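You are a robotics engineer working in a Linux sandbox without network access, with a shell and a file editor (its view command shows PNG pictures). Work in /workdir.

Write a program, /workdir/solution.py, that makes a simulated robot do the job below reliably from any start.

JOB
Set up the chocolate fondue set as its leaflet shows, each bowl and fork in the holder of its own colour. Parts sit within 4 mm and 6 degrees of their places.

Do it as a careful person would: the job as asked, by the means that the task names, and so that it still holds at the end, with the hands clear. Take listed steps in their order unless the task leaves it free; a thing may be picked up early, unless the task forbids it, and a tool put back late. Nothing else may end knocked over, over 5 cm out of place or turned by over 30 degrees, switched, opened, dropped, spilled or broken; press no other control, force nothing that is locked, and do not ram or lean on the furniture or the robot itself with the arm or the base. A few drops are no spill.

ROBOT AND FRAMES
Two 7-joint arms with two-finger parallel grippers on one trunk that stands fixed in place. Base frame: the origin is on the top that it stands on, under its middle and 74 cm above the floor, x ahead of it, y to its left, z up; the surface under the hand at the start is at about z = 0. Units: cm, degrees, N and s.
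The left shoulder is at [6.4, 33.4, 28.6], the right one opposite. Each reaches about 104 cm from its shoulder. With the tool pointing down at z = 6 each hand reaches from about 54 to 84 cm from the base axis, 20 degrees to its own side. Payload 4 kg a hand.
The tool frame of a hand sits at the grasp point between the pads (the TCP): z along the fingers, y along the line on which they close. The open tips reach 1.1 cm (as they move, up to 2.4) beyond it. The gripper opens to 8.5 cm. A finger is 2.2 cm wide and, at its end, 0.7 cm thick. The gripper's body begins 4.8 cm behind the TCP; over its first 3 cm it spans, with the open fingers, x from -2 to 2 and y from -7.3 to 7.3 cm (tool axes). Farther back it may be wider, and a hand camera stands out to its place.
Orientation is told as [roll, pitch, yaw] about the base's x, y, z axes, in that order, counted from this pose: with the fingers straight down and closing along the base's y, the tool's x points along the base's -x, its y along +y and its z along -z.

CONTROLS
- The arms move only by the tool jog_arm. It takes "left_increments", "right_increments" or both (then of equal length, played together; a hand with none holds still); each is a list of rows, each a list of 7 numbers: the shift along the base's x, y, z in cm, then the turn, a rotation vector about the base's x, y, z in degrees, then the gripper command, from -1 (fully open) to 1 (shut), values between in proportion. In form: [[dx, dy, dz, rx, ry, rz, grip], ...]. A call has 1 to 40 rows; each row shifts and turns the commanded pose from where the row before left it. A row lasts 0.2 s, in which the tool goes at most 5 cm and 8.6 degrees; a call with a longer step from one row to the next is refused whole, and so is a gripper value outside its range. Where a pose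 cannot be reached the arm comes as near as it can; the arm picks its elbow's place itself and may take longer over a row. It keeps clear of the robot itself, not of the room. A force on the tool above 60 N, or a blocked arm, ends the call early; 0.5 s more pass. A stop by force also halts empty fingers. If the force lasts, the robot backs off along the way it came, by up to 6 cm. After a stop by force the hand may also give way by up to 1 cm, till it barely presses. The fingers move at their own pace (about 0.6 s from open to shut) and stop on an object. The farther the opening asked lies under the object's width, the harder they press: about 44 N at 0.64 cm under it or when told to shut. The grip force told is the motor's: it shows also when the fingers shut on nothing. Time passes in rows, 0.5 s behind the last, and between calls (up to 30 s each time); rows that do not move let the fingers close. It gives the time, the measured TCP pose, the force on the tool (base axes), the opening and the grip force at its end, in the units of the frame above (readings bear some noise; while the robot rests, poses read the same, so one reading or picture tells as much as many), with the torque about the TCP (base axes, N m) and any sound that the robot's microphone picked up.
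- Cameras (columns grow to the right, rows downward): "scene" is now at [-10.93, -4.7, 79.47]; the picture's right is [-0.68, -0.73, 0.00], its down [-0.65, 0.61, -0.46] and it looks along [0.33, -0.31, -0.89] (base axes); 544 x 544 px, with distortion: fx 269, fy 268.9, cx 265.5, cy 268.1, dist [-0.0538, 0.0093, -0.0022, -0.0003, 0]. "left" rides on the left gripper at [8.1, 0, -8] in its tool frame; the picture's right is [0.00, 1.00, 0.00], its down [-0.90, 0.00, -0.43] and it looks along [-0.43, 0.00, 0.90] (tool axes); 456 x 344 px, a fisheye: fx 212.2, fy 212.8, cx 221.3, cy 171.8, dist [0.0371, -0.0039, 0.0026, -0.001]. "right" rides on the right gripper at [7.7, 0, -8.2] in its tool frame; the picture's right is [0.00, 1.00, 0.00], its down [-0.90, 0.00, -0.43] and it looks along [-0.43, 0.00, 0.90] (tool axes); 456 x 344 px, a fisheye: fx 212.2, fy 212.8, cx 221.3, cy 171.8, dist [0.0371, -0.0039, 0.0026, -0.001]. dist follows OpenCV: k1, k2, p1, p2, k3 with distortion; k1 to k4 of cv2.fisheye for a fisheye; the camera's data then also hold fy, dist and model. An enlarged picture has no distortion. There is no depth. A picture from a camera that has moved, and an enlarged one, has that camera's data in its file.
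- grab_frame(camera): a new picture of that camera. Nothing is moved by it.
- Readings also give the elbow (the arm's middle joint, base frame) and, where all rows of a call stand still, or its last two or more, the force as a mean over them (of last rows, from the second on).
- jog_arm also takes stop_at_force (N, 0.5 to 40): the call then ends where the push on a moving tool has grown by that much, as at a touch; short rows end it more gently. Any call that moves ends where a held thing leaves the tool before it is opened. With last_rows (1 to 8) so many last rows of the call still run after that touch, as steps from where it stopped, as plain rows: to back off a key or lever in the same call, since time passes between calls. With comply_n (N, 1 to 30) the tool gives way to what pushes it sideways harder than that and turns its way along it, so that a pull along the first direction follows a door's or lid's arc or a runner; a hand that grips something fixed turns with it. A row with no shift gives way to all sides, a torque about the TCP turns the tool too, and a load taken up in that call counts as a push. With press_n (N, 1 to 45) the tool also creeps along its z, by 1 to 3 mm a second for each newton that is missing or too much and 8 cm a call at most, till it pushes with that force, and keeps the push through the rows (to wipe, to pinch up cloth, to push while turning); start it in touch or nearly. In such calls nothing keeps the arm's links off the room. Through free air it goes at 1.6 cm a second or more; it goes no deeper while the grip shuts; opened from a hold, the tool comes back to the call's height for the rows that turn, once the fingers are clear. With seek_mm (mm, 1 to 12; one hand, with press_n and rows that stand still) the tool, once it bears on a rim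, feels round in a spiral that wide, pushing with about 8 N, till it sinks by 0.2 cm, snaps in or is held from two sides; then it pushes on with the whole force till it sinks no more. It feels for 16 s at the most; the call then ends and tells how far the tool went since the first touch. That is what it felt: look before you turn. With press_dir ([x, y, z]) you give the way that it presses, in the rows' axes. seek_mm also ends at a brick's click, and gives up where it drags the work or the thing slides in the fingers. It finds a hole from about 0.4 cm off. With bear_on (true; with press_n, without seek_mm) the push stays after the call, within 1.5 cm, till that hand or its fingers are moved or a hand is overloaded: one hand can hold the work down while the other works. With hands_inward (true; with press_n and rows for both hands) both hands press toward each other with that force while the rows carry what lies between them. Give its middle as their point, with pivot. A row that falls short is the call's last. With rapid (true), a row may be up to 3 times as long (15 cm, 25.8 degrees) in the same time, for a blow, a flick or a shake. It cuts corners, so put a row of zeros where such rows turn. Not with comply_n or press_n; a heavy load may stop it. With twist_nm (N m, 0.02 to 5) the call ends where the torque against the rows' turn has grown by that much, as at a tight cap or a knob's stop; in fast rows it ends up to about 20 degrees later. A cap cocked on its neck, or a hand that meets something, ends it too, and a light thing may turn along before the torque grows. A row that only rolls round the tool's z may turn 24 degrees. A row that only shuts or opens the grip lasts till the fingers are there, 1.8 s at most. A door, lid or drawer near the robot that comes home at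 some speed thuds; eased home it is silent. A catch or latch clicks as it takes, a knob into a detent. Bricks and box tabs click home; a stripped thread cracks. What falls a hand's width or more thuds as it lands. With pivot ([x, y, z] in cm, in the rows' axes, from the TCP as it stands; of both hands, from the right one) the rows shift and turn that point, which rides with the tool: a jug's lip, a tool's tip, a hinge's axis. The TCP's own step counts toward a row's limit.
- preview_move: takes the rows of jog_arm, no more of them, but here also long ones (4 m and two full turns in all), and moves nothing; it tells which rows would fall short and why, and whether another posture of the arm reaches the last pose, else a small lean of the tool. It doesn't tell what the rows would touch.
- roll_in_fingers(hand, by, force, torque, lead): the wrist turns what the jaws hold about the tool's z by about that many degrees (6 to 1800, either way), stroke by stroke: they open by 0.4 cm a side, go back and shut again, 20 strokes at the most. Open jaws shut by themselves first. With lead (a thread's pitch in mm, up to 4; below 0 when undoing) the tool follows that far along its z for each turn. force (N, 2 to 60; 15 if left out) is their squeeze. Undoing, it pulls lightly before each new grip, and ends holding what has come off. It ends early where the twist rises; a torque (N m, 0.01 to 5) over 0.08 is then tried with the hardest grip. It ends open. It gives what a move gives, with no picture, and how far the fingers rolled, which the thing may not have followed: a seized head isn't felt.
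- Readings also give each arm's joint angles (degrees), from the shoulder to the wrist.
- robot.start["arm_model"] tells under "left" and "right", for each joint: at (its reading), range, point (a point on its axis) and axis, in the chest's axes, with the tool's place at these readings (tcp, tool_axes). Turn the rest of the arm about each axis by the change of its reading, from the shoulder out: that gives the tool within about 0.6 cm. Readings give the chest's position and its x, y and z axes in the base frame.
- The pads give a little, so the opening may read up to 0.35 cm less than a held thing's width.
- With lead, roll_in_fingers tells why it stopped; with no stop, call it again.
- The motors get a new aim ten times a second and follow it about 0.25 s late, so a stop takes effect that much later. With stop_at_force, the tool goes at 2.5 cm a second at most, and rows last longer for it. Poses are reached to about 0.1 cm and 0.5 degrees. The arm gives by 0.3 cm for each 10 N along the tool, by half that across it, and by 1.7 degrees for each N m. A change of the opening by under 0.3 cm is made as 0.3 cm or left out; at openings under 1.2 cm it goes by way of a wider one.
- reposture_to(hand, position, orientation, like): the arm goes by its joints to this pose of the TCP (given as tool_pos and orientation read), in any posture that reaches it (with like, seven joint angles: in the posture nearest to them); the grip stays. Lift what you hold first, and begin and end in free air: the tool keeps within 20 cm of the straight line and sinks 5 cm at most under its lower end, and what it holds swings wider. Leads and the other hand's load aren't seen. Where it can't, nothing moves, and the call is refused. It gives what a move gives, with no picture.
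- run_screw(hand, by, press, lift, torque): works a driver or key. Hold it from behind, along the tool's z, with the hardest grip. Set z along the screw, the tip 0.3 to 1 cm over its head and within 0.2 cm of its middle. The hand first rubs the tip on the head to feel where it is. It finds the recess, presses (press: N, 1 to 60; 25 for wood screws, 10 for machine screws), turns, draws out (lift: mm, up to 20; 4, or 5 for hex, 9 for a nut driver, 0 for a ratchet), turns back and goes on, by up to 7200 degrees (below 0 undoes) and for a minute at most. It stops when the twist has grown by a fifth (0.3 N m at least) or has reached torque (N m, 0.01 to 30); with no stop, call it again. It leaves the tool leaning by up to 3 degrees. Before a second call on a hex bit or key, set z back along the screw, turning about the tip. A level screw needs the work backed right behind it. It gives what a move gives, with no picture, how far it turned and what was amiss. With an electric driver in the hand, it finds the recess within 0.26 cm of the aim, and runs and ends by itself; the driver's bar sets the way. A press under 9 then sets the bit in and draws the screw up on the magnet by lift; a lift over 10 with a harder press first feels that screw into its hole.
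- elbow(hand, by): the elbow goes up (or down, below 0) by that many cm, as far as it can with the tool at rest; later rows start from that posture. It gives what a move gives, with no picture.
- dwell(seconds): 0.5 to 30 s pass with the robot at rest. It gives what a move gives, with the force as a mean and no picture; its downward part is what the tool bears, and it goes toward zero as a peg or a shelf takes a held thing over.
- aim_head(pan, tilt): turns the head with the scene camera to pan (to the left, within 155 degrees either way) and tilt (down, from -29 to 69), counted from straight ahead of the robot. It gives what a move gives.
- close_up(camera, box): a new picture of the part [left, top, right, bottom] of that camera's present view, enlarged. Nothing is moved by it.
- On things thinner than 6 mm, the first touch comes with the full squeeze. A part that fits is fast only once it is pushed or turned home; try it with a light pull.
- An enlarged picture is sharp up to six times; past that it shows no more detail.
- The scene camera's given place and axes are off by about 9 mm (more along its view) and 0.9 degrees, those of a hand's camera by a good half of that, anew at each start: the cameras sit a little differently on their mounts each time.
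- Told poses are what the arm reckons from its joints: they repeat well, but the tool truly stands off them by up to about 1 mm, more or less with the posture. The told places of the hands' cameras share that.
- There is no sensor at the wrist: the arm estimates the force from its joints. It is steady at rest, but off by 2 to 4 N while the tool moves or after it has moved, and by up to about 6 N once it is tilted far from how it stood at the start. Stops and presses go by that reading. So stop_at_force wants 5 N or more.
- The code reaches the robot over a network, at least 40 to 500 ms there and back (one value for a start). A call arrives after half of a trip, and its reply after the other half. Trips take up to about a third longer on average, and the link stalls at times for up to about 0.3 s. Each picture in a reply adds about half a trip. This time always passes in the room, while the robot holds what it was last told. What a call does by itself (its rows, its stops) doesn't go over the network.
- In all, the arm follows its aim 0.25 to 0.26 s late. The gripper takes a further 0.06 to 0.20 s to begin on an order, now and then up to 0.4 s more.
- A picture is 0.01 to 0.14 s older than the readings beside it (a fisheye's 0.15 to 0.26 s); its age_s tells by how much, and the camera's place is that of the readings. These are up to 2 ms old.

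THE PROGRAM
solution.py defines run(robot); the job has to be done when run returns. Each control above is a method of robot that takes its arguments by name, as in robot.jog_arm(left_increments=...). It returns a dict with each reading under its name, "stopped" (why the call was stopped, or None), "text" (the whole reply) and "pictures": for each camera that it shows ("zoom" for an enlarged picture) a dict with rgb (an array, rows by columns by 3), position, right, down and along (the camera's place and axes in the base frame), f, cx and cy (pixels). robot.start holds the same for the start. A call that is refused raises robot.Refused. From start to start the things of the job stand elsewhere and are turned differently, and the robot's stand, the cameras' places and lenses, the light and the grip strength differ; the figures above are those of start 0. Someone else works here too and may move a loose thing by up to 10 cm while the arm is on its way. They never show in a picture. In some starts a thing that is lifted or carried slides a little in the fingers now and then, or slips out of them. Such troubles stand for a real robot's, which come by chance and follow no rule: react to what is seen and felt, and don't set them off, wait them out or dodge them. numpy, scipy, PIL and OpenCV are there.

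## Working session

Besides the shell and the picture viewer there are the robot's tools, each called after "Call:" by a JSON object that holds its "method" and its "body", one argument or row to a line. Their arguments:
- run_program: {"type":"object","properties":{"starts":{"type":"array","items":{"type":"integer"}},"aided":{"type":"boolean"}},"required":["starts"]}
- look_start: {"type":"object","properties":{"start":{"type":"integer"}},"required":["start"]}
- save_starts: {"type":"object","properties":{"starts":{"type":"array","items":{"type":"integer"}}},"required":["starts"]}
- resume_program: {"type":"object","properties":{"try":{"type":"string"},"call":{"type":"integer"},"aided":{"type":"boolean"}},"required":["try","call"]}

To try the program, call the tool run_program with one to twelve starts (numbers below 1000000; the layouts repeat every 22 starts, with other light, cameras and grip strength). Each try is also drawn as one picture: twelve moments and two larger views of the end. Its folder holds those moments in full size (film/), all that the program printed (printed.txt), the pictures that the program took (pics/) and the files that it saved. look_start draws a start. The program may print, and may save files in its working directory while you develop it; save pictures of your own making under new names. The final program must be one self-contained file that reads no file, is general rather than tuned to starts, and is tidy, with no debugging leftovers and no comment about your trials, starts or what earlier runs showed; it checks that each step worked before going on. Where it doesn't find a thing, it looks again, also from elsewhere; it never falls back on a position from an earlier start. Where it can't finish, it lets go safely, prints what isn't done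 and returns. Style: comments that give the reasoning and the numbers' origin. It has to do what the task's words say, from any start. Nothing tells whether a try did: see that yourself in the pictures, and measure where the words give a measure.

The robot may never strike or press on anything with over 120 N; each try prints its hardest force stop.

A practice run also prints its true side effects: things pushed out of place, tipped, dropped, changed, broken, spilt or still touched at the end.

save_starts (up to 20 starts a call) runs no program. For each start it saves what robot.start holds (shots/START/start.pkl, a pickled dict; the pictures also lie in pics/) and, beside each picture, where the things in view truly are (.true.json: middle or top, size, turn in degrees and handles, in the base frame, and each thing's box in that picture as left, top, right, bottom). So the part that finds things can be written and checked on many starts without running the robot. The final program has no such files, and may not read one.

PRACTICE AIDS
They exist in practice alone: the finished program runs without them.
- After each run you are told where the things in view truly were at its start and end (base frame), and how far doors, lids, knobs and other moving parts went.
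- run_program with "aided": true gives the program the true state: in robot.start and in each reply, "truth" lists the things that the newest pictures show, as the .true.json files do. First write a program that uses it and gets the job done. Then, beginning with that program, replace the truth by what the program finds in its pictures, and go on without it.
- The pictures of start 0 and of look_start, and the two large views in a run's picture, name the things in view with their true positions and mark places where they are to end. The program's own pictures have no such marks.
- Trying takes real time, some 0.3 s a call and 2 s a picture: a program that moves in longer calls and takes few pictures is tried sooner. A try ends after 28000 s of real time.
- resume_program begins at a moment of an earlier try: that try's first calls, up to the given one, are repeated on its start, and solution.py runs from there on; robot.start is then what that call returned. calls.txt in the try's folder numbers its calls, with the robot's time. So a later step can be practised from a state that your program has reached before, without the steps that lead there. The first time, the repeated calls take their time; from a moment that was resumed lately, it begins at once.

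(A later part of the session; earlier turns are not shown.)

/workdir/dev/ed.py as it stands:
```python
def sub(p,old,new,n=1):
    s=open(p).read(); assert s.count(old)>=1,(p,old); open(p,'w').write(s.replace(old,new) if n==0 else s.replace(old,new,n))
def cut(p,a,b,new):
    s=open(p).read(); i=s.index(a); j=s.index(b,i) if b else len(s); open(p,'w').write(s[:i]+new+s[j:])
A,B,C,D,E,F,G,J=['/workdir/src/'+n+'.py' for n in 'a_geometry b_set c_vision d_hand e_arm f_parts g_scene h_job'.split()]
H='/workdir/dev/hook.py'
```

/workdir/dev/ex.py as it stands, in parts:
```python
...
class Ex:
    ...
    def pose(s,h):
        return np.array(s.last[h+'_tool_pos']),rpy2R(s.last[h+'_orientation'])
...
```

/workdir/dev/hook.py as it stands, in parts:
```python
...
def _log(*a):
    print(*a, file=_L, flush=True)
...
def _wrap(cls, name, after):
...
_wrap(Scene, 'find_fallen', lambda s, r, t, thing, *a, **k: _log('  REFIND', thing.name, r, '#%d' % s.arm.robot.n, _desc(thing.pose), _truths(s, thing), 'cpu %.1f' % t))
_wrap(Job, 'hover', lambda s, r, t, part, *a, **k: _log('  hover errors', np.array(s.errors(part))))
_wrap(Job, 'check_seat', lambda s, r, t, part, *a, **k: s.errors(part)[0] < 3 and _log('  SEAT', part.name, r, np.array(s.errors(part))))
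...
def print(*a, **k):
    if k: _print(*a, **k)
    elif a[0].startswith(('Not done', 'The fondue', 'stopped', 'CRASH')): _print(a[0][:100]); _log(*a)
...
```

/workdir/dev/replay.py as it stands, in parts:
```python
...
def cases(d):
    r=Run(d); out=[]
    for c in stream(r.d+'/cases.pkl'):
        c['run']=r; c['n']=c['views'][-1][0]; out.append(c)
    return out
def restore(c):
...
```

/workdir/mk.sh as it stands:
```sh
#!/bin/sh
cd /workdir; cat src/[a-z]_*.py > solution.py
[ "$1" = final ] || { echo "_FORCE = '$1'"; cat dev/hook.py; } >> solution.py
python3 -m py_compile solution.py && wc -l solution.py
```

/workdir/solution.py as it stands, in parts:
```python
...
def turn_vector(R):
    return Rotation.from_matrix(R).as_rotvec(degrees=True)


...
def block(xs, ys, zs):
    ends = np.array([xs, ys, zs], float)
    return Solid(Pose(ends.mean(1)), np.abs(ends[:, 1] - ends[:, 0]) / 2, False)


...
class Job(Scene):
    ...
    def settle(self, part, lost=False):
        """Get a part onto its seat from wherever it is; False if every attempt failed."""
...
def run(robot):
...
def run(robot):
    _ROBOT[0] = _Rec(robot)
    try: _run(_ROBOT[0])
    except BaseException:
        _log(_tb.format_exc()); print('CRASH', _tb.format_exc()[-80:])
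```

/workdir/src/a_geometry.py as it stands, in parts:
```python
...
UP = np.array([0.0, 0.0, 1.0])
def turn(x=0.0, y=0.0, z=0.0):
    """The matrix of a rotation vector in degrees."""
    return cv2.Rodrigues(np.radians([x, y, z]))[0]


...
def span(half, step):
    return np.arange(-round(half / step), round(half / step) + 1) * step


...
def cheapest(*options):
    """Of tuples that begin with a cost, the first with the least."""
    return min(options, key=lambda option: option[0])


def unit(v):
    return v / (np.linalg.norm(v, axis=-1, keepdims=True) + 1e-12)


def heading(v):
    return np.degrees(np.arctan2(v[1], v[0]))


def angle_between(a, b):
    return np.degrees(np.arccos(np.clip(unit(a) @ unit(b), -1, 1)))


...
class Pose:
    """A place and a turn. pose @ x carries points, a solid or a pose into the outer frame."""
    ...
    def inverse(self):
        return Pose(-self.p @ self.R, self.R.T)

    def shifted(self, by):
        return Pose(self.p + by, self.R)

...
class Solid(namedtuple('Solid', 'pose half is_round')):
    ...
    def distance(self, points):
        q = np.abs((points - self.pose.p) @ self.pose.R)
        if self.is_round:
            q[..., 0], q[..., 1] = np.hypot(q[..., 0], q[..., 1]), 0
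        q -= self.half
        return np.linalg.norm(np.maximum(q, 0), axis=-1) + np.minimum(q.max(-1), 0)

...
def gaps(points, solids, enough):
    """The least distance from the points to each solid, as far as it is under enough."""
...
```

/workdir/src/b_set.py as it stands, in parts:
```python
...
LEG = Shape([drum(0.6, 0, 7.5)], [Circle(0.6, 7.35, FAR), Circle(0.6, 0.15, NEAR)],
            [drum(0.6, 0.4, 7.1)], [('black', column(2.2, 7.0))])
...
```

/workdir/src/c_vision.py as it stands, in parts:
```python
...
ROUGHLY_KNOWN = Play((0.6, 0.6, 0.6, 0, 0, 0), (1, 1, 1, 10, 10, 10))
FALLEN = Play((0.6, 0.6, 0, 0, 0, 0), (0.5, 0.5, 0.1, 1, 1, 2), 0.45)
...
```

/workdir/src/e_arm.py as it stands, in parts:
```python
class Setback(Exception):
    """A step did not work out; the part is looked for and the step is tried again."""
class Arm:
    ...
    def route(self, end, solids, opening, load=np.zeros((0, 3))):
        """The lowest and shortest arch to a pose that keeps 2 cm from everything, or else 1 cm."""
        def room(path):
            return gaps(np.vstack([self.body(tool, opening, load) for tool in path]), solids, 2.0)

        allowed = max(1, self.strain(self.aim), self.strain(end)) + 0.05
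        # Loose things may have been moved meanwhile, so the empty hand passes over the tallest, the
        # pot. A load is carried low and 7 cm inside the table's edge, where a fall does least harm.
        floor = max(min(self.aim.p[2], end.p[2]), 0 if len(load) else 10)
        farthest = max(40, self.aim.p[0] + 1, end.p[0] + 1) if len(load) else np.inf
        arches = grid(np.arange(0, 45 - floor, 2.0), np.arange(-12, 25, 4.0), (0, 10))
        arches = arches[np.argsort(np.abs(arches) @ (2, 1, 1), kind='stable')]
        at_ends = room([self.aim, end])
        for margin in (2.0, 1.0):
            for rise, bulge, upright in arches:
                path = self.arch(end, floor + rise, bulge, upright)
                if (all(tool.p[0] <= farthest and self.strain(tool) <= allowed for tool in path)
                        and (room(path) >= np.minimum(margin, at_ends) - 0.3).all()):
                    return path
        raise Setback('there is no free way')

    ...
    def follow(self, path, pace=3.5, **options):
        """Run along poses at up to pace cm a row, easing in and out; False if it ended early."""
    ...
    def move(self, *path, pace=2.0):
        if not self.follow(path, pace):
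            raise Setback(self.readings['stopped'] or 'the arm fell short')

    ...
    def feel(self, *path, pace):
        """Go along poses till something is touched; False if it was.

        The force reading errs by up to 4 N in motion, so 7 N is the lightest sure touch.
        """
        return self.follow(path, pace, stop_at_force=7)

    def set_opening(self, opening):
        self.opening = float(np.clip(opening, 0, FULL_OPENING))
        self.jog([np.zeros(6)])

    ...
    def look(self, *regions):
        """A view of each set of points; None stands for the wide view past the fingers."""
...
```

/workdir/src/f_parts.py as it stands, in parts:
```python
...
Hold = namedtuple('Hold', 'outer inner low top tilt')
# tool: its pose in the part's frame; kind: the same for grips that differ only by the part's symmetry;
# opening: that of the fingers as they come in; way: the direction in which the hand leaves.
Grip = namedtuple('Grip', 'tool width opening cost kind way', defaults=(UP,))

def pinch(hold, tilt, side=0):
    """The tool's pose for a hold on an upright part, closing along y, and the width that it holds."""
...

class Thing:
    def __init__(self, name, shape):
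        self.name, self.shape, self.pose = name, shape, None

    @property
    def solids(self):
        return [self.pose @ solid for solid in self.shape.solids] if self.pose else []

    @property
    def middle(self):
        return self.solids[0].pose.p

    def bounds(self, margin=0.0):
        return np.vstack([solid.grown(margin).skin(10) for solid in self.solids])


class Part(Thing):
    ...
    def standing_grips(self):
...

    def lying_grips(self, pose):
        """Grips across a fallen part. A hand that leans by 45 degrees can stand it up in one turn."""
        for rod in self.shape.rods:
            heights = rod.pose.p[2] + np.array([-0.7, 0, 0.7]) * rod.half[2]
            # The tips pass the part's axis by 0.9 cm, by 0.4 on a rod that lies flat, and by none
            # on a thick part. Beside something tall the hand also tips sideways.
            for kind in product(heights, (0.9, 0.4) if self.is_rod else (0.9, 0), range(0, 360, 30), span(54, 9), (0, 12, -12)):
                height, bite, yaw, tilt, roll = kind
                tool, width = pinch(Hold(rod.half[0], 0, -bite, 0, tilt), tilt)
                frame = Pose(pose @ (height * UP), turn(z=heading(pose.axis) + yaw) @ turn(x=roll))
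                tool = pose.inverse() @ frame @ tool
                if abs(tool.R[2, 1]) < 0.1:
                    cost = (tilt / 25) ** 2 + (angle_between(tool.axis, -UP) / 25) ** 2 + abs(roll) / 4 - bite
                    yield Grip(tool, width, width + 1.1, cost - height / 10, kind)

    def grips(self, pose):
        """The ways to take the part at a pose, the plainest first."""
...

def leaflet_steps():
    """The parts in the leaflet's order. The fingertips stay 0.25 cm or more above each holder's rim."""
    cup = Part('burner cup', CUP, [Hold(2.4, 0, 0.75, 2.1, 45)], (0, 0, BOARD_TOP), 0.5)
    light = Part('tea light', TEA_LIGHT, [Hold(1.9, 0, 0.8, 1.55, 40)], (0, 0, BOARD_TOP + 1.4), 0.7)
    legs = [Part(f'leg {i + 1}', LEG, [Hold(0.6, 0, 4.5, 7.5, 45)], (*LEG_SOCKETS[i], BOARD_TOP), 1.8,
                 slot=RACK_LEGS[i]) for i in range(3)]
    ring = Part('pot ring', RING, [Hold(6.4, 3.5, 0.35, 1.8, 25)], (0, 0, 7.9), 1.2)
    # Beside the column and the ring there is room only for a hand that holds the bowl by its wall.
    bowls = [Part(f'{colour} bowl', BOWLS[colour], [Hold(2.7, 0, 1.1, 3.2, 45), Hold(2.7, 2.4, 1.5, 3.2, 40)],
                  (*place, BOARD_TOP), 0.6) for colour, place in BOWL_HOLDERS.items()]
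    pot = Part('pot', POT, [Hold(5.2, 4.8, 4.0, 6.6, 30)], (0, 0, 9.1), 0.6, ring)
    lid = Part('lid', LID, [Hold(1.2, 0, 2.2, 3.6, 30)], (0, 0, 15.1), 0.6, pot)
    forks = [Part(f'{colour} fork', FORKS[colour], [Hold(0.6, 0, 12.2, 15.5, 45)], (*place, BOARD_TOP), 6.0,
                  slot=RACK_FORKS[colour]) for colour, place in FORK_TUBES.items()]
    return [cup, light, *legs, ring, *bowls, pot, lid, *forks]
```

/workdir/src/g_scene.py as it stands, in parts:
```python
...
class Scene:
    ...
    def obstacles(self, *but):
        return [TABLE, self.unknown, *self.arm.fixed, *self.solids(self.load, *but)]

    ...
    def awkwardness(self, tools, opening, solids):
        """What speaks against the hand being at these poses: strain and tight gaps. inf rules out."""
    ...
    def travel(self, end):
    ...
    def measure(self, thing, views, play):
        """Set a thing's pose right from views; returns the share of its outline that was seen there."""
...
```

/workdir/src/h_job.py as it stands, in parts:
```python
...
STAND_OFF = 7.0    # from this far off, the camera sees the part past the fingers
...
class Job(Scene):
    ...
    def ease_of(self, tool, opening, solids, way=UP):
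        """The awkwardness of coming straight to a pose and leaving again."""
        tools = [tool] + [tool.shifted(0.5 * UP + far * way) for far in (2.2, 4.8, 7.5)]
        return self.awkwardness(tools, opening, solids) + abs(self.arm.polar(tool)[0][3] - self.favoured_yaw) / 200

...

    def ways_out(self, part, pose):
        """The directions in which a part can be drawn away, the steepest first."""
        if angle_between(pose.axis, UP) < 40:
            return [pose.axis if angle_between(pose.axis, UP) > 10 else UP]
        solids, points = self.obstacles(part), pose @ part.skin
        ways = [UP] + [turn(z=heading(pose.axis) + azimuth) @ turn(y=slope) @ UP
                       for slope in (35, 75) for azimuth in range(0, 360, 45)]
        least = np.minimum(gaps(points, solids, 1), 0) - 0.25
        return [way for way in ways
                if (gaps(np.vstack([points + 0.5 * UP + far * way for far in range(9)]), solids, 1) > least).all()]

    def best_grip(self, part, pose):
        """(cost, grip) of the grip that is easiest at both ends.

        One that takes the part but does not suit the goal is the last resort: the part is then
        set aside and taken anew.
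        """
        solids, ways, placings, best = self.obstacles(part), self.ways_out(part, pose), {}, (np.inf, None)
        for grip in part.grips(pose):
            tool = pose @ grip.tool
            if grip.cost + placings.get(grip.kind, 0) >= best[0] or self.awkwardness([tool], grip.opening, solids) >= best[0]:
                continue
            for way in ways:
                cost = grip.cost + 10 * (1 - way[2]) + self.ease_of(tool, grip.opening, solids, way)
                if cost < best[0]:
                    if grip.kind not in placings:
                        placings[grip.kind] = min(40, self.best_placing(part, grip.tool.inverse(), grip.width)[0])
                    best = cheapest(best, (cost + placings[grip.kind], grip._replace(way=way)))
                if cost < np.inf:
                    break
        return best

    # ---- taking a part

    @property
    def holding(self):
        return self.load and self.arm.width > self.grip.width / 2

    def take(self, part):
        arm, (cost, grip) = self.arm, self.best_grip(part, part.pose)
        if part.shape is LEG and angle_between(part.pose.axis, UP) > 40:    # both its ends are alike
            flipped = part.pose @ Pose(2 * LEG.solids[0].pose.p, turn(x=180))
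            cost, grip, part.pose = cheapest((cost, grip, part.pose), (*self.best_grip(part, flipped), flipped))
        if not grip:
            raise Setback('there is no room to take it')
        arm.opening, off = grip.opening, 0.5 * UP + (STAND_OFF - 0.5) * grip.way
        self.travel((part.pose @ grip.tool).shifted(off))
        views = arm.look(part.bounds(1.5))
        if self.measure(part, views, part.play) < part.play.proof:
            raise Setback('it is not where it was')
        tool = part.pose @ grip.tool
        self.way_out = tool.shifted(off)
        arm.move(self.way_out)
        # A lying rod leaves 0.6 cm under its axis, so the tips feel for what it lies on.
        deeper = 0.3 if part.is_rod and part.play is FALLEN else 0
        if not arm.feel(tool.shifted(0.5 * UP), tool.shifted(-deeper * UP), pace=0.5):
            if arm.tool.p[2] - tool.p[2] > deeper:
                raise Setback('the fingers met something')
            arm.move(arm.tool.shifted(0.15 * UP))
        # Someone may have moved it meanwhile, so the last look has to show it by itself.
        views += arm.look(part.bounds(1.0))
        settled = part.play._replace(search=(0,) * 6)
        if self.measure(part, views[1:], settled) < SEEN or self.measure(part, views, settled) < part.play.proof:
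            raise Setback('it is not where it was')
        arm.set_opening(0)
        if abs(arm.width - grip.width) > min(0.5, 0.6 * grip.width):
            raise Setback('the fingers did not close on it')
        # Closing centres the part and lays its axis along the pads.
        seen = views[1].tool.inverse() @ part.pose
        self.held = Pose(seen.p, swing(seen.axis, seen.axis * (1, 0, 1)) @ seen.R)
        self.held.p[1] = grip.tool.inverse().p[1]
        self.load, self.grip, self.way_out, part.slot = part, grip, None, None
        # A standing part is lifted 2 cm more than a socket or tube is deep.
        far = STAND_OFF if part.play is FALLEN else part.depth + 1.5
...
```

View /tmp/a.png

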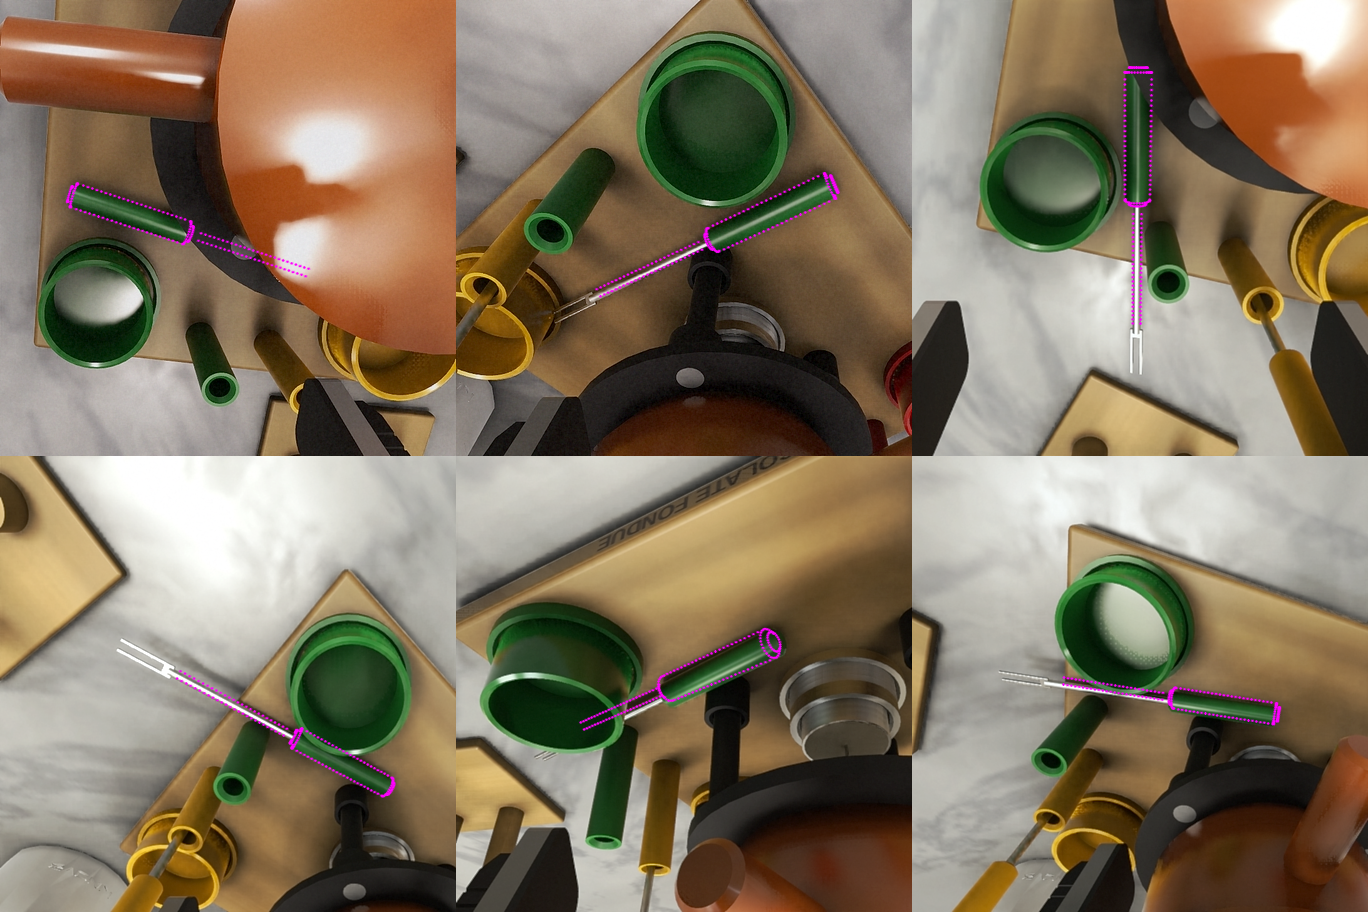

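```bash
cd /workdir; python3 - <<'E'
import sys; sys.path.insert(0,'dev')
from ed import *
cut(J,"    def ways_out(","    def best_grip(",'''    def can_pass(self, part, pose, shifts):
        """Whether the part can go through these shifts without sinking into anything, or deeper into it."""
        solids, points = self.obstacles(part), pose @ part.skin
        least = np.minimum(gaps(points, solids, 1), 0) - 0.25
        return (gaps(np.vstack([points + shift for shift in shifts]), solids, 1) > least).all()

    def ways_out(self, part, pose):
        """The directions in which a part can be drawn to where it is free to rise, the steepest first."""
        if angle_between(pose.axis, UP) < 40:
            return [pose.axis if angle_between(pose.axis, UP) > 10 else UP]
        ways = [UP] + [turn(z=heading(pose.axis) + azimuth) @ turn(y=slope) @ UP
                       for slope in (35, 75) for azimuth in range(0, 360, 45)]
        fars = np.arange(STAND_OFF + 12)[:, None]
        return [way for way in ways if self.can_pass(
            part, pose, np.minimum(fars, STAND_OFF) * way + np.maximum(fars - STAND_OFF, 0.5) * UP)]

''')
sub(J,'''    # ---- taking a part
''','''    def best_drag(self, part):
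        """(cost, touch, shift): where the shut fingertips can draw a lying rod lengthwise into the open."""
        solids, along, best = self.obstacles(part), unit(part.pose.axis * (1, 1, 0)), (np.inf, None, None)
        touches = [grip._replace(tool=grip.tool.shifted((grip.bite + part.radius) * UP @ part.pose.R), opening=0)
                   for grip in part.grips(part.pose) if grip.width == 2 * part.radius]
        touches = [touch for touch in touches if self.ease_of(part.pose @ touch.tool, 0, solids) < np.inf]
        for far in (3, -3, 6, -6, 9, -9) if touches else ():
            shifts = np.linspace(0, far * along, 7)
            end = part.pose.shifted(shifts[-1])
            if self.can_pass(part, part.pose, shifts + 0.2 * UP) and self.inner_table.distance(end @ part.skin).max() < 2:
                afterwards = min(100, self.best_grip(part, end)[0])
                for touch in touches:
                    tools = [(part.pose @ touch.tool).shifted(shift) for shift in shifts]
                    cost = afterwards + angle_between(tools[0].axis, -UP) / 10
                    if cost < best[0]:
                        best = cheapest(best, (cost + self.awkwardness(tools, 0, solids), touch, shifts[-1]))
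        return best

    # ---- taking a part
''')
cut(J,"    def take(self","        # A lying rod leaves",'''    def come_before(self, part, grip):
        """Bring the fingers before the part and measure it; returns the view and the grip's tool pose."""
        self.arm.opening, off = grip.opening, 0.5 * UP + (STAND_OFF - 0.5) * grip.way
        self.travel((part.pose @ grip.tool).shifted(off))
        views = self.arm.look(part.bounds(1.5))
        if self.measure(part, views, part.play) < part.play.proof:
            raise Setback('it is not where it was')
        self.way_out = (part.pose @ grip.tool).shifted(off)
        self.arm.move(self.way_out)
        return views, part.pose @ grip.tool

    def drag_out(self, part):
        """The rubber tips hold on to a rod better than the table or the board does."""
        _, touch, shift = self.best_drag(part)
        if touch:
            _, tool = self.come_before(part, touch)
            self.arm.feel(tool.shifted(-part.radius * UP), pace=0.5)
            self.way_out = None
            self.arm.wipe(shift)
            part.pose = part.pose.shifted(shift)

    def take(self, part):
        arm, (cost, grip) = self.arm, self.best_grip(part, part.pose)
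        is_lying_rod = part.is_rod and angle_between(part.pose.axis, UP) > 40
        if is_lying_rod and part.shape is LEG:    # both its ends are alike
            flipped = part.pose @ Pose(2 * LEG.solids[0].pose.p, turn(x=180))
            cost, grip, part.pose = cheapest((cost, grip, part.pose), (*self.best_grip(part, flipped), flipped))
        if not grip:
            if is_lying_rod:
                self.drag_out(part)
            raise Setback('there is no room to take it')
        views, tool = self.come_before(part, grip)
''')
sub(J,"        deeper = 0.3 if part.is_rod and part.play is FALLEN else 0\n","        deeper = 0.3 * is_lying_rod\n")
sub(E,"    def set_opening(",'''    def wipe(self, shift):
        """Draw the fingertips along while they press down with 8 N, and lift them off."""
        self.follow([self.aim.shifted(shift)], 0.4, press_n=8, press_dir=[0, 0, -1])
        self.move(self.aim.shifted(3 * UP))
        self.aim = self.tool    # pressing has shifted the commanded pose

    def set_opening(''')
sub(F,"Grip = namedtuple('Grip', 'tool width opening cost kind way', defaults=(UP,))","Grip = namedtuple('Grip', 'tool width opening cost kind bite way', defaults=(0, UP))")
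sub(F,"cost - height / 10, kind)","cost - height / 10, kind, bite)")
sub(F,"way: the direction in which the hand leaves.","bite: how far their tips pass the axis of a lying part;\n# way: the direction in which the hand leaves.")
sub(H,"_wrap(Job, 'hover'","_wrap(Job, 'best_drag', lambda s, r, t, part: _log('  DRAG', '%.1f' % r[0], r[1] and r[1].kind, r[2], 'cpu %.1f' % t))\n_wrap(Job, 'hover'")
E
cat > /tmp/dg.py <<'E'
import sys;sys.path.insert(0,'/workdir/dev')
from replay import *
for d,ns in (('019_start12',(595,613,631)),('019_start7',(652,684,723,766))):
    for c in cases(d):
        if c['kind']=='measure' and c['n'] in ns:
            j,t,V=restore(c); j.measure(t,V,ROUGHLY_KNOWN); t.play=FALLEN; t0=time.time()
            cost,g=j.best_grip(t,t.pose); t1=time.time(); r=j.best_drag(t)
            print(d,c['n'],t.pose.p,'%.1f'%cost,g and (g.kind,g.way),'DRAG %.1f'%r[0],r[1] and r[1].kind,r[2],'%.1f %.1f'%(t1-t0,time.time()-t1))
E
python3 /tmp/dg.py
```

```text
019_start12 595 [ 19.3  -34.12   2.84] inf None DRAG 49.7 (np.float64(14.205), 0.9, 180, np.int64(36), 12) [ 8.83 -1.74 -0.  ] 0.6 2.6
019_start12 613 [ 19.3  -34.01   2.21] inf None DRAG 49.2 (np.float64(14.205), 0.9, 180, np.int64(36), 12) [ 8.81 -1.82 -0.  ] 0.6 2.6
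019_start12 631 [ 19.28 -34.03   2.56] inf None DRAG 50.2 (np.float64(14.205), 0.4, 180, np.int64(54), -12) [ 5.88 -1.2  -0.  ] 0.6 2.7
019_start7 652 [ 26.34 -27.87   1.84] 60.4 ((np.float64(3.6850000000000005), 0.4, 180, np.int64(0), 12), array([ 0.49, -0.3 ,  0.82])) DRAG inf None None 0.8 0.8
019_start7 684 [ 29.68 -30.61   4.27] inf None DRAG inf None None 0.9 0.8
019_start7 723 [ 27.66 -30.49   1.88] inf None DRAG inf None None 0.8 0.8
019_start7 766 [ 27.68 -30.47   1.95] inf None DRAG inf None None 0.8 0.8
```

```bash
cd /workdir; python3 - <<'E'
import sys; sys.path.insert(0,'dev')
from ed import *
cut(J,"    def can_pass(","    def best_grip(",'''    def can_pass(self, part, pose, way, far, room=0):
        """Whether the part can go that far along a way and keep that much room, or as much as it has now."""
        solids, points = self.obstacles(part), pose @ part.skin
        passed = np.vstack([points + 0.3 * UP + step * way for step in np.arange(far + 0.5)])
        return (gaps(passed, solids, 1) > np.minimum(gaps(points, solids, 1), room) - 0.25).all()

    def ways_out(self, part, pose):
        """The directions in which a part can be drawn to where it is free to rise, the steepest first."""
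        if angle_between(pose.axis, UP) < 40:
            return [pose.axis if angle_between(pose.axis, UP) > 10 else UP]
        ways = [UP] + [turn(z=heading(pose.axis) + azimuth) @ turn(y=slope) @ UP
                       for slope in (35, 75) for azimuth in range(0, 360, 45)]
        return [way for way in ways if self.can_pass(part, pose, way, STAND_OFF)
                and self.can_pass(part, pose.shifted(STAND_OFF * way), UP, 12, room=1)]

''')
sub(J,"self.can_pass(part, part.pose, shifts + 0.2 * UP)","self.can_pass(part, part.pose, np.sign(far) * along, abs(far))")
sub(E,"for margin in (2.0, 1.0):","for margin in (2.0, 1.0, 0.5):")
sub(E,"that keeps 2 cm from everything, or else 1 cm.","that keeps 2 cm from everything, or what it can.")
sub(F,"heights = rod.pose.p[2] + np.array([-0.7, 0, 0.7]) * rod.half[2]","shares = (-1.15, -0.7, 0, 0.7, 1.15) if self.is_rod else (-0.7, 0, 0.7)")
sub(F,"product(heights,","product(shares,")
sub(F,"                height, bite, yaw, tilt, roll = kind\n","                share, bite, yaw, tilt, roll = kind\n                height = rod.pose.p[2] + share * rod.half[2]\n")
sub(F,"cost - height / 10, kind, bite)","cost - height / 10 + 4 * (abs(share) > 1), (width, *kind), bite)")
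sub(J,"        if abs(arm.width - grip.width) > min(0.5, 0.6 * grip.width):","        if not max(grip.width - 0.5, grip.width / 2) < arm.width < grip.width + 0.6:")
E
python3 /tmp/dg.py
```

```text
019_start12 595 [ 19.3  -34.12   2.84] inf None DRAG 47.9 (np.float64(1.2), 1.15, 0.9, 180, np.int64(27), 12) [ 8.83 -1.74 -0.  ] 0.9 4.3
019_start12 613 [ 19.3  -34.01   2.21] inf None DRAG 47.4 (np.float64(1.2), 1.15, 0.9, 180, np.int64(27), 12) [ 8.81 -1.82 -0.  ] 0.9 4.4
019_start12 631 [ 19.28 -34.03   2.56] inf None DRAG 47.7 (np.float64(1.2), 1.15, 0.9, 180, np.int64(27), 12) [ 8.82 -1.8  -0.  ] 1.0 4.4
019_start7 652 [ 26.34 -27.87   1.84] 59.3 ((np.float64(0.4), -0.7, 0.9, 180, np.int64(0), 12), array([0.3 , 0.49, 0.82])) DRAG inf None None 1.2 1.2
019_start7 684 [ 29.68 -30.61   4.27] inf None DRAG inf None None 1.3 1.4
019_start7 723 [ 27.66 -30.49   1.88] 69.6 ((np.float64(0.4), -1.15, 0.4, 180, np.int64(-9), 12), array([0.34, 0.46, 0.82])) DRAG inf None None 1.3 1.3
019_start7 766 [ 27.68 -30.47   1.95] 69.0 ((np.float64(0.4), -1.15, 0.4, 180, np.int64(-9), 12), array([0.34, 0.46, 0.82])) DRAG inf None None 1.2 1.3
```

```bash
cd /workdir; python3 - <<'E'
import sys; sys.path.insert(0,'dev')
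from ed import *
sub(J,"if grip.width == 2 * part.radius]","if grip.width == 2 * part.radius and abs(grip.kind[1]) < 1]")
E
cat > dev/resume.py <<'E'
"dev: python3 dev/resume.py RUN CALL 'part,part' : build a solution.py that goes on from that call of a run"
import sys,base64,subprocess;sys.path.insert(0,'/workdir/dev')
from replay import *
d,n,names=sys.argv[1],int(sys.argv[2]),sys.argv[3].split(',')
c=[c for c in cases(d) if c['n']<=n][-1]; r=c['run']; st=dict(r.calls[0][2]); st.pop('truth',None)
st['pictures']={'right':dict(st['pictures']['right'],rgb=None)}
first=[c for c in cases(d) if c['kind']=='measure'][0]; j,_,_=restore(first)
ys=np.vstack([t.bounds() for t in (j.board,j.rack,*j.parts)])[:,1]
last=[x[2] for x in r.calls[:n+1] if 'right_grip_width' in x[2]][-1]; last={k:v for k,v in last.items() if k not in('pictures','truth')}
S=dict(start=st,last=last,ys=(ys.min(),ys.max()),seat=(r.seat.p,r.seat.R),names=names,**{k:c[k] for k in('poses','slots','rests','white')})
subprocess.run(['/workdir/mk.sh',sys.argv[4] if len(sys.argv)>4 else ''])
open('/workdir/solution.py','a').write('''
import base64 as _b64
_ST = _pk.loads(_b64.b64decode(%r))
def _run(robot):
    _ST['start']['pictures']['right']['rgb'] = np.zeros((344, 456, 3)); robot.start = _ST['start']
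    j = Job(robot); a = j.arm; P = lambda t: None if t is None else Pose(*t)
    a.readings = _ST['last']; a.aim = a.tool; a.white = _ST['white']; a.seat = P(_ST['seat']); a.opening = min(8.5, a.width)
    _log('  seat', a.seat.p, turn_vector(a.seat.R))
    for t in j.things: t.pose = P(_ST['poses'][t.name])
    for q in j.parts: q.slot = q.slot if q.name in _ST['slots'] else None; q.rest = P(_ST['rests'][q.name])
    lo, hi = _ST['ys']; j.unknown = block((8, 50), (hi + 2.5, 60), (0, 14)); j.inner_table = block((5, 43), (lo + 1, hi), (-1, 20))
    for i, n in enumerate(_ST['names']): j.settle([p for p in j.parts if p.name == n][0], lost=i == 0)
    print('Not done: ' + ', '.join(p.name for p in j.parts if not p.rest))
'''%base64.b64encode(pickle.dumps(S)))
E
python3 dev/resume.py 019_start12 613 'green fork'; sed -n '610,616p' runs/019_start12/calls.txt
```

```text
1766 solution.py
610 1133.4 s close_up
611 1139.2 s jog_arm
612 1140.6 s dwell
613 1140.7 s close_up
614 1144.0 s jog_arm
615 1145.4 s jog_arm
616 1146.2 s jog_arm
```

Call:
{"method": "resume_program", "body": {
  "try": "019_start12",
  "call": 613,
  "aided": true
}}

```text
start 12: the program ran to its end; ended at 1453 s after 147 calls; force stops 0; side effects: none; picture: runs/020_start12/film.png
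truly, at the start (base frame, cm): fondue board middle [25.0, -41.5, 3.8], turned 90.0 degrees; burner cup middle [41.8, -50.3, 1.1], turned -45.0 degrees; tea light middle [21.2, -59.7, 0.8], turned 91.0 degrees; stand leg middle [19.4, -22.0, 4.6], turned 90.0 degrees; stand leg middle [19.4, -17.0, 4.6], turned 90.0 degrees; stand leg middle [19.4, -12.0, 4.6], turned 90.0 degrees; pot ring middle [22.6, -70.6, 0.9], turned 87.0 degrees; fondue pot middle [6.8, -60.9, 3.3], turned -178.0 degrees; fondue pot lid middle [39.0, -75.3, 1.8], turned 140.0 degrees; green dip bowl middle [42.0, -33.1, 1.6], turned 37.0 degrees; green fondue fork middle [14.6, -19.3, 8.5], turned 90.0 degrees; yellow dip bowl middle [38.1, -4.5, 1.6], turned -63.0 degrees; yellow fondue fork middle [14.6, -14.7, 8.5], turned 90.0 degrees; red dip bowl middle [39.0, -18.9, 1.6], turned 55.0 degrees; red fondue fork middle [14.6, -10.1, 8.5], turned 90.0 degrees; blue dip bowl middle [4.2, -16.0, 1.6], turned 67.0 degrees
truly, at the end (base frame, cm): fondue board middle [25.0, -41.5, 3.8], turned 90.0 degrees; burner cup middle [25.1, -41.5, 2.7], turned -23.0 degrees; tea light middle [25.0, -41.5, 3.8], turned 117.0 degrees; stand leg middle [27.6, -37.0, 5.4], turned 70.0 degrees; stand leg middle [19.8, -41.5, 5.4], turned 60.0 degrees; stand leg middle [27.6, -46.0, 5.4], turned 40.0 degrees; pot ring middle [24.9, -41.4, 8.8], turned 90.0 degrees; fondue pot middle [27.4, -41.4, 12.4], turned 91.0 degrees; fondue pot lid middle [24.9, -41.4, 16.9], turned 164.0 degrees; green dip bowl middle [32.6, -32.0, 3.2], turned 53.0 degrees; green fondue fork middle [26.5, -30.0, 9.3], turned 52.0 degrees; yellow dip bowl middle [17.5, -32.0, 3.2], turned 13.0 degrees; yellow fondue fork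 middle [22.8, -30.6, 9.4], turned -165.0 degrees; red dip bowl middle [32.5, -51.1, 3.2], turned -2.0 degrees; red fondue fork middle [27.2, -52.6, 9.4], turned -76.0 degrees; blue dip bowl middle [17.5, -51.1, 3.2], turned -163.0 degrees
Not done:
```

```bash
cd /workdir; grep -v "route top\|cands" runs/020_start12/log.txt | cut -c1-210 | awk '!/jog/ || (NR>8 && NR<24)' | head -90
```

```text
  seat [-0.05 -0.22 -0.1 ] [-0.24  0.14  0.44]
    #16 jog 25 rows t=1176 [ 32.32 -35.32  16.14] F [-1.4, 1.3, -0.9] w 8.53 q [-12  13 -18 125  14  50  36] 
  measure green fork 0.64 [ 19.3  -34.03   2.51] tilt 91.5 vs truth [-0.11  0.12  0.01] tilt 91 foot 1.3 yaw 80
  REFIND green fork True #18 [ 19.3  -34.03   2.51] tilt 91.5 [([27.0, -35.7, 2.3], 91)] cpu 5.5
== green fork #18 no grip [ 19.3  -34.03   2.51] tilt 91.5 cpu 1.0
== green fork #18 [ 22.24 -34.63   2.51] tilt 91.5 cost 48.8 polar [31.31 -8.49  3.87 -3.05] lean 36 slant 56 w 1.2 way [0.48 0.32 0.82] cpu 1.1
== green fork #18 [ 25.17 -35.23   2.51] tilt 91.5 cost 46.2 polar [34.41 -8.76  3.75 -2.77] lean 45 slant 47 w 1.2 way [0.48 0.32 0.82] cpu 1.2
== green fork #18 [ 28.11 -35.83   2.51] tilt 91.5 cost 44.4 polar [37.41 -8.99  3.75 -2.55] lean 45 slant 47 w 1.2 way [0. 0. 1.] cpu 1.5
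  DRAG 49.5 (np.float64(1.2), 0.7, 0.9, 180, np.int64(36), 12) [ 8.82 -1.8  -0.  ] cpu 4.7
    #19 jog 13 rows t=1189 [ 34.12 -36.69  12.43] F [-1.9, 0.6, -0.8] w 0.0 q [ -3  40  -1 100   5  78 -16] 
  measure green fork 0.84 [ 19.32 -34.03   2.55] tilt 91.7 vs truth [-0.09  0.14  0.02] tilt 91 foot 1.3 yaw 79
    #22 jog 1 rows t=1191 [ 34.14 -36.67  12.43] F [-1.9, 0.6, -0.8] w 0.0 q [ -3  40  -1 100   5  78 -16] 
    #23 jog 16 rows t=1195 [ 34.19 -36.64   5.32] F [-2.7, 2.4, -0.6] w 0.0 q [ -3  48   0 102   5  68 -16] stopped in row 16 (right hand): the force on the tool changed by as mu
    #24 jog 23 rows t=1201 [ 42.63 -38.46   2.56] F [-9.1, 2.0, 9.2] w 0.0 q [ -4  58   0  82   5  79 -14]  heard: thud
    #25 jog 3 rows t=1202 [ 42.94 -38.51   5.26] F [-2.2, 1.7, -0.8] w 0.0 q [ -4  55   0  82   5  81 -14] 
  !! Setback in take : there is no room to take it
  measure green fork 0.55 [ 20.21 -29.86   1.01] tilt 83.1 vs truth [-0.05  0.12 -0.27] tilt 90 foot 1.3 yaw -138
  REFIND green fork True #43 [ 20.21 -29.86   1.01] tilt 83.1 [([27.0, -33.7, 2.2], 90)] cpu 4.6
  SEAT green fork False [ 2.76 -0.58 83.09  0.  ]
== green fork #43 [ 20.21 -29.86   1.01] tilt 83.1 cost 52.1 polar [ 29.04  -9.54   4.78 -19.38] lean 54 slant 29 w 1.2 way [ 0.5  -0.28  0.82] cpu 1.1
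  measure green fork 0.65 [ 19.91 -29.71   0.95] tilt 83.2 vs truth [-0.33  0.31 -0.33] tilt 90 foot 1.3 yaw -138
  measure green fork 0.29 [ 19.91 -29.71   0.95] tilt 83.2 vs truth [-0.33  0.31 -0.33] tilt 90 foot 1.3 yaw -138
  !! Setback in take : it is not where it was
  measure green fork 0.64 [ 20.12 -29.87   1.65] tilt 87.5 vs truth [-0.07  0.14 -0.21] tilt 90 foot 1.3 yaw -107
  REFIND green fork True #70 [ 20.12 -29.87   1.65] tilt 87.5 [([27.0, -33.7, 2.2], 90)] cpu 5.1
  SEAT green fork False [ 2.77  0.07 87.42  0.  ]
== green fork #70 [ 20.12 -29.87   1.65] tilt 87.5 cost 54.6 polar [ 29.09  -9.41   4.26 -19.04] lean 54 slant 33 w 1.2 way [ 0.5  -0.27  0.82] cpu 1.1
  measure green fork 0.87 [ 20.2  -30.01   2.19] tilt 90.0 vs truth [ 0.05  0.06 -0.01] tilt 90 foot 1.3 yaw -90
  measure green fork 1.00 [ 20.06 -30.27   2.17] tilt 90.0 vs truth [-0.03 -0.08 -0.03] tilt 90 foot 1.3 yaw -89
  measure green fork 0.71 [ 20.05 -30.23   2.14] tilt 89.9 vs truth [-0.05 -0.05 -0.04] tilt 90 foot 1.3 yaw -90
  !! Setback in hover : it cannot be set in as it is held
  ASIDE -75 5.3 [ 39.51 -74.46   0.19] tilt 75.0 cpu 1.8
  measure green fork 0.59 [ 40.45 -77.53   0.69] tilt 90.8 vs truth [ 0.    0.05 -0.02] tilt 90 foot -0.2 yaw -86
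  REFIND green fork True #104 [ 40.45 -77.53   0.69] tilt 90.8 [([32.7, -77.6, 0.6], 90)] cpu 4.7
== green fork #104 [ 40.45 -77.53   0.69] tilt 90.8 cost 8.5 polar [ 49.42 -64.33   2.75  64.46] lean 36 slant 55 w 1.2 way [0. 0. 1.] cpu 0.8
  measure green fork 0.72 [ 40.38 -77.46   0.64] tilt 90.4 vs truth [-0.07  0.07 -0.02] tilt 90 foot -0.2 yaw -87
  measure green fork 0.66 [ 40.35 -77.45   0.57] tilt 90.0 vs truth [-0.09  0.07 -0.03] tilt 90 foot -0.2 yaw -89
  measure green fork 0.70 [ 40.37 -77.45   0.37] tilt 89.3 vs truth [-0.08  0.07 -0.13] tilt 90 foot -0.2 yaw -94
  load 0.84 held [ 9.34 -0.08  9.53] [ 0.36 -0.58  0.21] slid [-0.06 -0.08  0.09] vs truth [-0.11  0.16 -0.07] tilt 1 foot 11.1 yaw -155 cpu 0.1
  measure board 0.85 [ 24.97 -41.35  -0.04] tilt 0.1 vs truth [-0.02  0.15 -0.04] tilt 0 foot 0.0 yaw -0
  hover errors [0.3  9.51 0.59 0.  ]
  load 0.73 held [ 9.32 -0.13  9.56] [ 0.51 -0.78  0.12] slid [-0.08 -0.13  0.12] vs truth [-0.07  0.12 -0.08] tilt 1 foot 1.6 yaw -156 cpu 0.1
  measure board 0.86 [ 25.03 -41.38  -0.05] tilt 0.1 vs truth [ 0.03  0.12 -0.05] tilt 0 foot 0.0 yaw 0
  measure board 0.89 [ 25.   -41.35  -0.02] tilt 0.1 vs truth [ 0.01  0.14 -0.02] tilt 0 foot 0.0 yaw -0
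  measure green fork 0.74 [ 26.08 -29.86   1.45] tilt 1.6 vs truth [-0.24  0.27 -0.1 ] tilt 5 foot 1.6 yaw -153
  SEAT green fork False [ 0.82 -0.14  1.58  0.  ]
  !! Setback in put : it does not sit right
  measure green fork 0.88 [ 27.01 -30.32   1.57] tilt 5.1 vs truth [-0.02  0.12 -0.01] tilt 5 foot 1.6 yaw 42
  REFIND green fork True #147 [ 27.01 -30.32   1.57] tilt 5.1 [([26.5, -30.0, 9.3], 5)] cpu 3.6
  SEAT green fork True [ 0.37 -0.02  5.22  0.  ]
  PUT green fork t=1453
Not done: 
```

```bash
cd /workdir; python3 - <<'E'
import sys; sys.path.insert(0,'dev')
from ed import *
cut(F,"    def lying_grips(","def leaflet_steps",'''    def lying_grips(self, pose, rods, shares, bites):
        """Grips across the rods of a fallen part, at shares of their half length, the tips passing the axis by a bite.

        A hand that leans by 45 degrees can stand the part up in one turn. Beside something tall
        it also tips sideways.
        """
        for rod, *kind in product(rods, shares, bites, range(0, 360, 30), span(54, 9), (0, 12, -12)):
            share, bite, yaw, tilt, roll = kind
            height = rod.pose.p[2] + share * rod.half[2]
            tool, width = pinch(Hold(rod.half[0], 0, -bite, max(0, -bite), tilt), tilt)
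            frame = Pose(pose @ (height * UP), turn(z=heading(pose.axis) + yaw) @ turn(x=roll))
            tool = pose.inverse() @ frame @ tool
            if abs(tool.R[2, 1]) < 0.1:
                cost = (tilt / 25) ** 2 + (angle_between(tool.axis, -UP) / 25) ** 2 + abs(roll) / 4 - bite
                yield Grip(tool, width, width + 1.1, cost - height / 10 + 4 * (abs(share) > 1), (width, *kind))

    def grips(self, pose):
        """The ways to take the part at a pose, the plainest first."""
        grips = []
        if not is_lying(pose):
            # The fingers close about level, and a rod's lower end points the camera's way to be seen.
            grips = [grip for grip in self.standing_grips() if abs(pose.R[2] @ grip.tool.R[:, 1]) < 0.17
                     and not (self.is_rod and grip.tool.R[2, 0] > 0.01)]
        elif self.is_rod:    # flat on the table, it leaves 0.6 cm under its axis
            grips = self.lying_grips(pose, self.shape.rods, (-1.15, -0.7, 0, 0.7, 1.15), (0.9, 0.4))
        elif self.can_lie:
            grips = self.lying_grips(pose, self.shape.rods, (-0.7, 0, 0.7), (0.9, 0))
        return sorted(grips, key=lambda grip: grip.cost)

    def straddles(self, pose):
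        """Ways to set the fingertips on a lying rod, 0.85 cm apart so that it cannot roll from under them."""
        grips = self.lying_grips(pose, self.shape.rods[:1], (-0.8, 0, 0.8), (-0.42,))
        return [grip._replace(opening=0.85) for grip in grips]


''')
sub(F,"class Thing:",'''def is_lying(pose):
    return angle_between(pose.axis, UP) > 40


class Thing:''')
sub(F,"'tool width opening cost kind bite way', defaults=(0, UP))","'tool width opening cost kind way', defaults=(UP,))")
sub(F,"bite: how far their tips pass the axis of a lying part;\n# way: the direction in which the hand leaves.","way: the direction in which the hand leaves.")
cut(J,"    def best_drag(","    # ---- taking a part",'''    def best_drag(self, part):
        """(cost, grip, shift) with which the fingertips draw a lying rod lengthwise to where it can be taken."""
        solids, along, best = self.obstacles(part), unit(part.pose.axis * (1, 1, 0)), (np.inf, None, None)
        grips = [grip for grip in part.straddles(part.pose)
                 if self.ease_of(part.pose @ grip.tool, grip.opening, solids) < np.inf]
        for way, far in product((along, -along), (3, 6, 9) if grips else ()):
            end = part.pose.shifted(far * way)
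            if self.can_pass(part, part.pose, way, far) and self.inner_table.distance(end @ part.skin).max() < 2:
                afterwards = far + min(100, self.best_grip(part, end)[0])
                for grip in grips:
                    tools = [(part.pose @ grip.tool).shifted(step * way) for step in range(far + 1)]
                    cost = afterwards + angle_between(tools[0].axis, -UP) / 10
                    if cost < best[0]:
                        best = cheapest(best, (cost + self.awkwardness(tools, grip.opening, solids), grip, far * way))
        return best

''')
cut(J,"    def drag_out(","    def take(",'''    def drag_out(self, part):
        """Wedged between the fingertips, a rod follows them rather than what it lies on."""
        _, grip, shift = self.best_drag(part)
        if grip:
            _, tool = self.come_before(part, grip)
            self.arm.feel(tool.shifted(-part.radius * UP), pace=0.5)
            self.way_out = None
            self.arm.wipe(shift)
            part.pose = part.pose.shifted(shift)

''')
sub(J,"part.is_rod and angle_between(part.pose.axis, UP) > 40","part.is_rod and is_lying(part.pose)")
sub(J,"        if angle_between(pose.axis, UP) < 40:","        if not is_lying(pose):")
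E
python3 /tmp/dg.py; python3 dev/resume.py 019_start12 613 'green fork'
```

```text
019_start12 595 [ 19.3  -34.12   2.84] inf None DRAG 59.2 (np.float64(1.2), 0.8, -0.42, 180, np.int64(54), 0) [ 2.94 -0.58 -0.  ] 0.9 3.6
019_start12 613 [ 19.3  -34.01   2.21] inf None DRAG 58.7 (np.float64(1.2), 0.8, -0.42, 180, np.int64(54), 0) [ 2.94 -0.61 -0.  ] 0.9 3.6
019_start12 631 [ 19.28 -34.03   2.56] inf None DRAG 59.1 (np.float64(1.2), 0.8, -0.42, 180, np.int64(54), 0) [ 2.94 -0.6  -0.  ] 0.9 3.7
019_start7 652 [ 26.34 -27.87   1.84] 59.3 ((np.float64(0.4), -0.7, 0.9, 180, np.int64(0), 12), array([0.3 , 0.49, 0.82])) DRAG inf None None 1.3 0.3
019_start7 684 [ 29.68 -30.61   4.27] inf None DRAG inf None None 1.4 0.4
019_start7 723 [ 27.66 -30.49   1.88] 69.6 ((np.float64(0.4), -1.15, 0.4, 180, np.int64(-9), 12), array([0.34, 0.46, 0.82])) DRAG inf None None 1.4 0.3
019_start7 766 [ 27.68 -30.47   1.95] 69.0 ((np.float64(0.4), -1.15, 0.4, 180, np.int64(-9), 12), array([0.34, 0.46, 0.82])) DRAG inf None None 1.4 0.3
1774 solution.py
```

Call:
{"method": "resume_program", "body": {
  "try": "019_start12",
  "call": 613,
  "aided": true
}}

```text
start 12: the program ran to its end; ended at 1384 s after 119 calls; force stops 0; side effects: none; picture: runs/021_start12/film.png
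truly, at the start (base frame, cm): fondue board middle [25.0, -41.5, 3.8], turned 90.0 degrees; burner cup middle [41.8, -50.3, 1.1], turned -45.0 degrees; tea light middle [21.2, -59.7, 0.8], turned 91.0 degrees; stand leg middle [19.4, -22.0, 4.6], turned 90.0 degrees; stand leg middle [19.4, -17.0, 4.6], turned 90.0 degrees; stand leg middle [19.4, -12.0, 4.6], turned 90.0 degrees; pot ring middle [22.6, -70.6, 0.9], turned 87.0 degrees; fondue pot middle [6.8, -60.9, 3.3], turned -178.0 degrees; fondue pot lid middle [39.0, -75.3, 1.8], turned 140.0 degrees; green dip bowl middle [42.0, -33.1, 1.6], turned 37.0 degrees; green fondue fork middle [14.6, -19.3, 8.5], turned 90.0 degrees; yellow dip bowl middle [38.1, -4.5, 1.6], turned -63.0 degrees; yellow fondue fork middle [14.6, -14.7, 8.5], turned 90.0 degrees; red dip bowl middle [39.0, -18.9, 1.6], turned 55.0 degrees; red fondue fork middle [14.6, -10.1, 8.5], turned 90.0 degrees; blue dip bowl middle [4.2, -16.0, 1.6], turned 67.0 degrees
truly, at the end (base frame, cm): fondue board middle [25.0, -41.5, 3.8], turned 90.0 degrees; burner cup middle [25.1, -41.5, 2.7], turned -23.0 degrees; tea light middle [25.0, -41.5, 3.8], turned 117.0 degrees; stand leg middle [27.6, -37.0, 5.4], turned 70.0 degrees; stand leg middle [19.8, -41.5, 5.4], turned 60.0 degrees; pot ring middle [24.9, -41.4, 8.8], turned 90.0 degrees; fondue pot middle [27.4, -41.3, 12.4], turned 91.0 degrees; fondue pot lid middle [25.0, -41.4, 16.9], turned 165.0 degrees; green dip bowl middle [32.6, -32.0, 3.2], turned 53.0 degrees; green fondue fork middle [26.9, -30.8, 9.3], turned -174.0 degrees; yellow dip bowl middle [17.5, -32.0, 3.2], turned 12.0 degrees; yellow fondue fork middle [22.8, -30.6, 9.4], turned -165.0 degrees; red dip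 bowl middle [32.5, -51.1, 3.2], turned -2.0 degrees; red fondue fork middle [27.2, -52.6, 9.4], turned -76.0 degrees; fork stand middle [16.8, -17.0, 2.9], turned 90.0 degrees; peppermint stick middle [35.0, 6.8, 4.6], turned 90.0 degrees
Not done:
```

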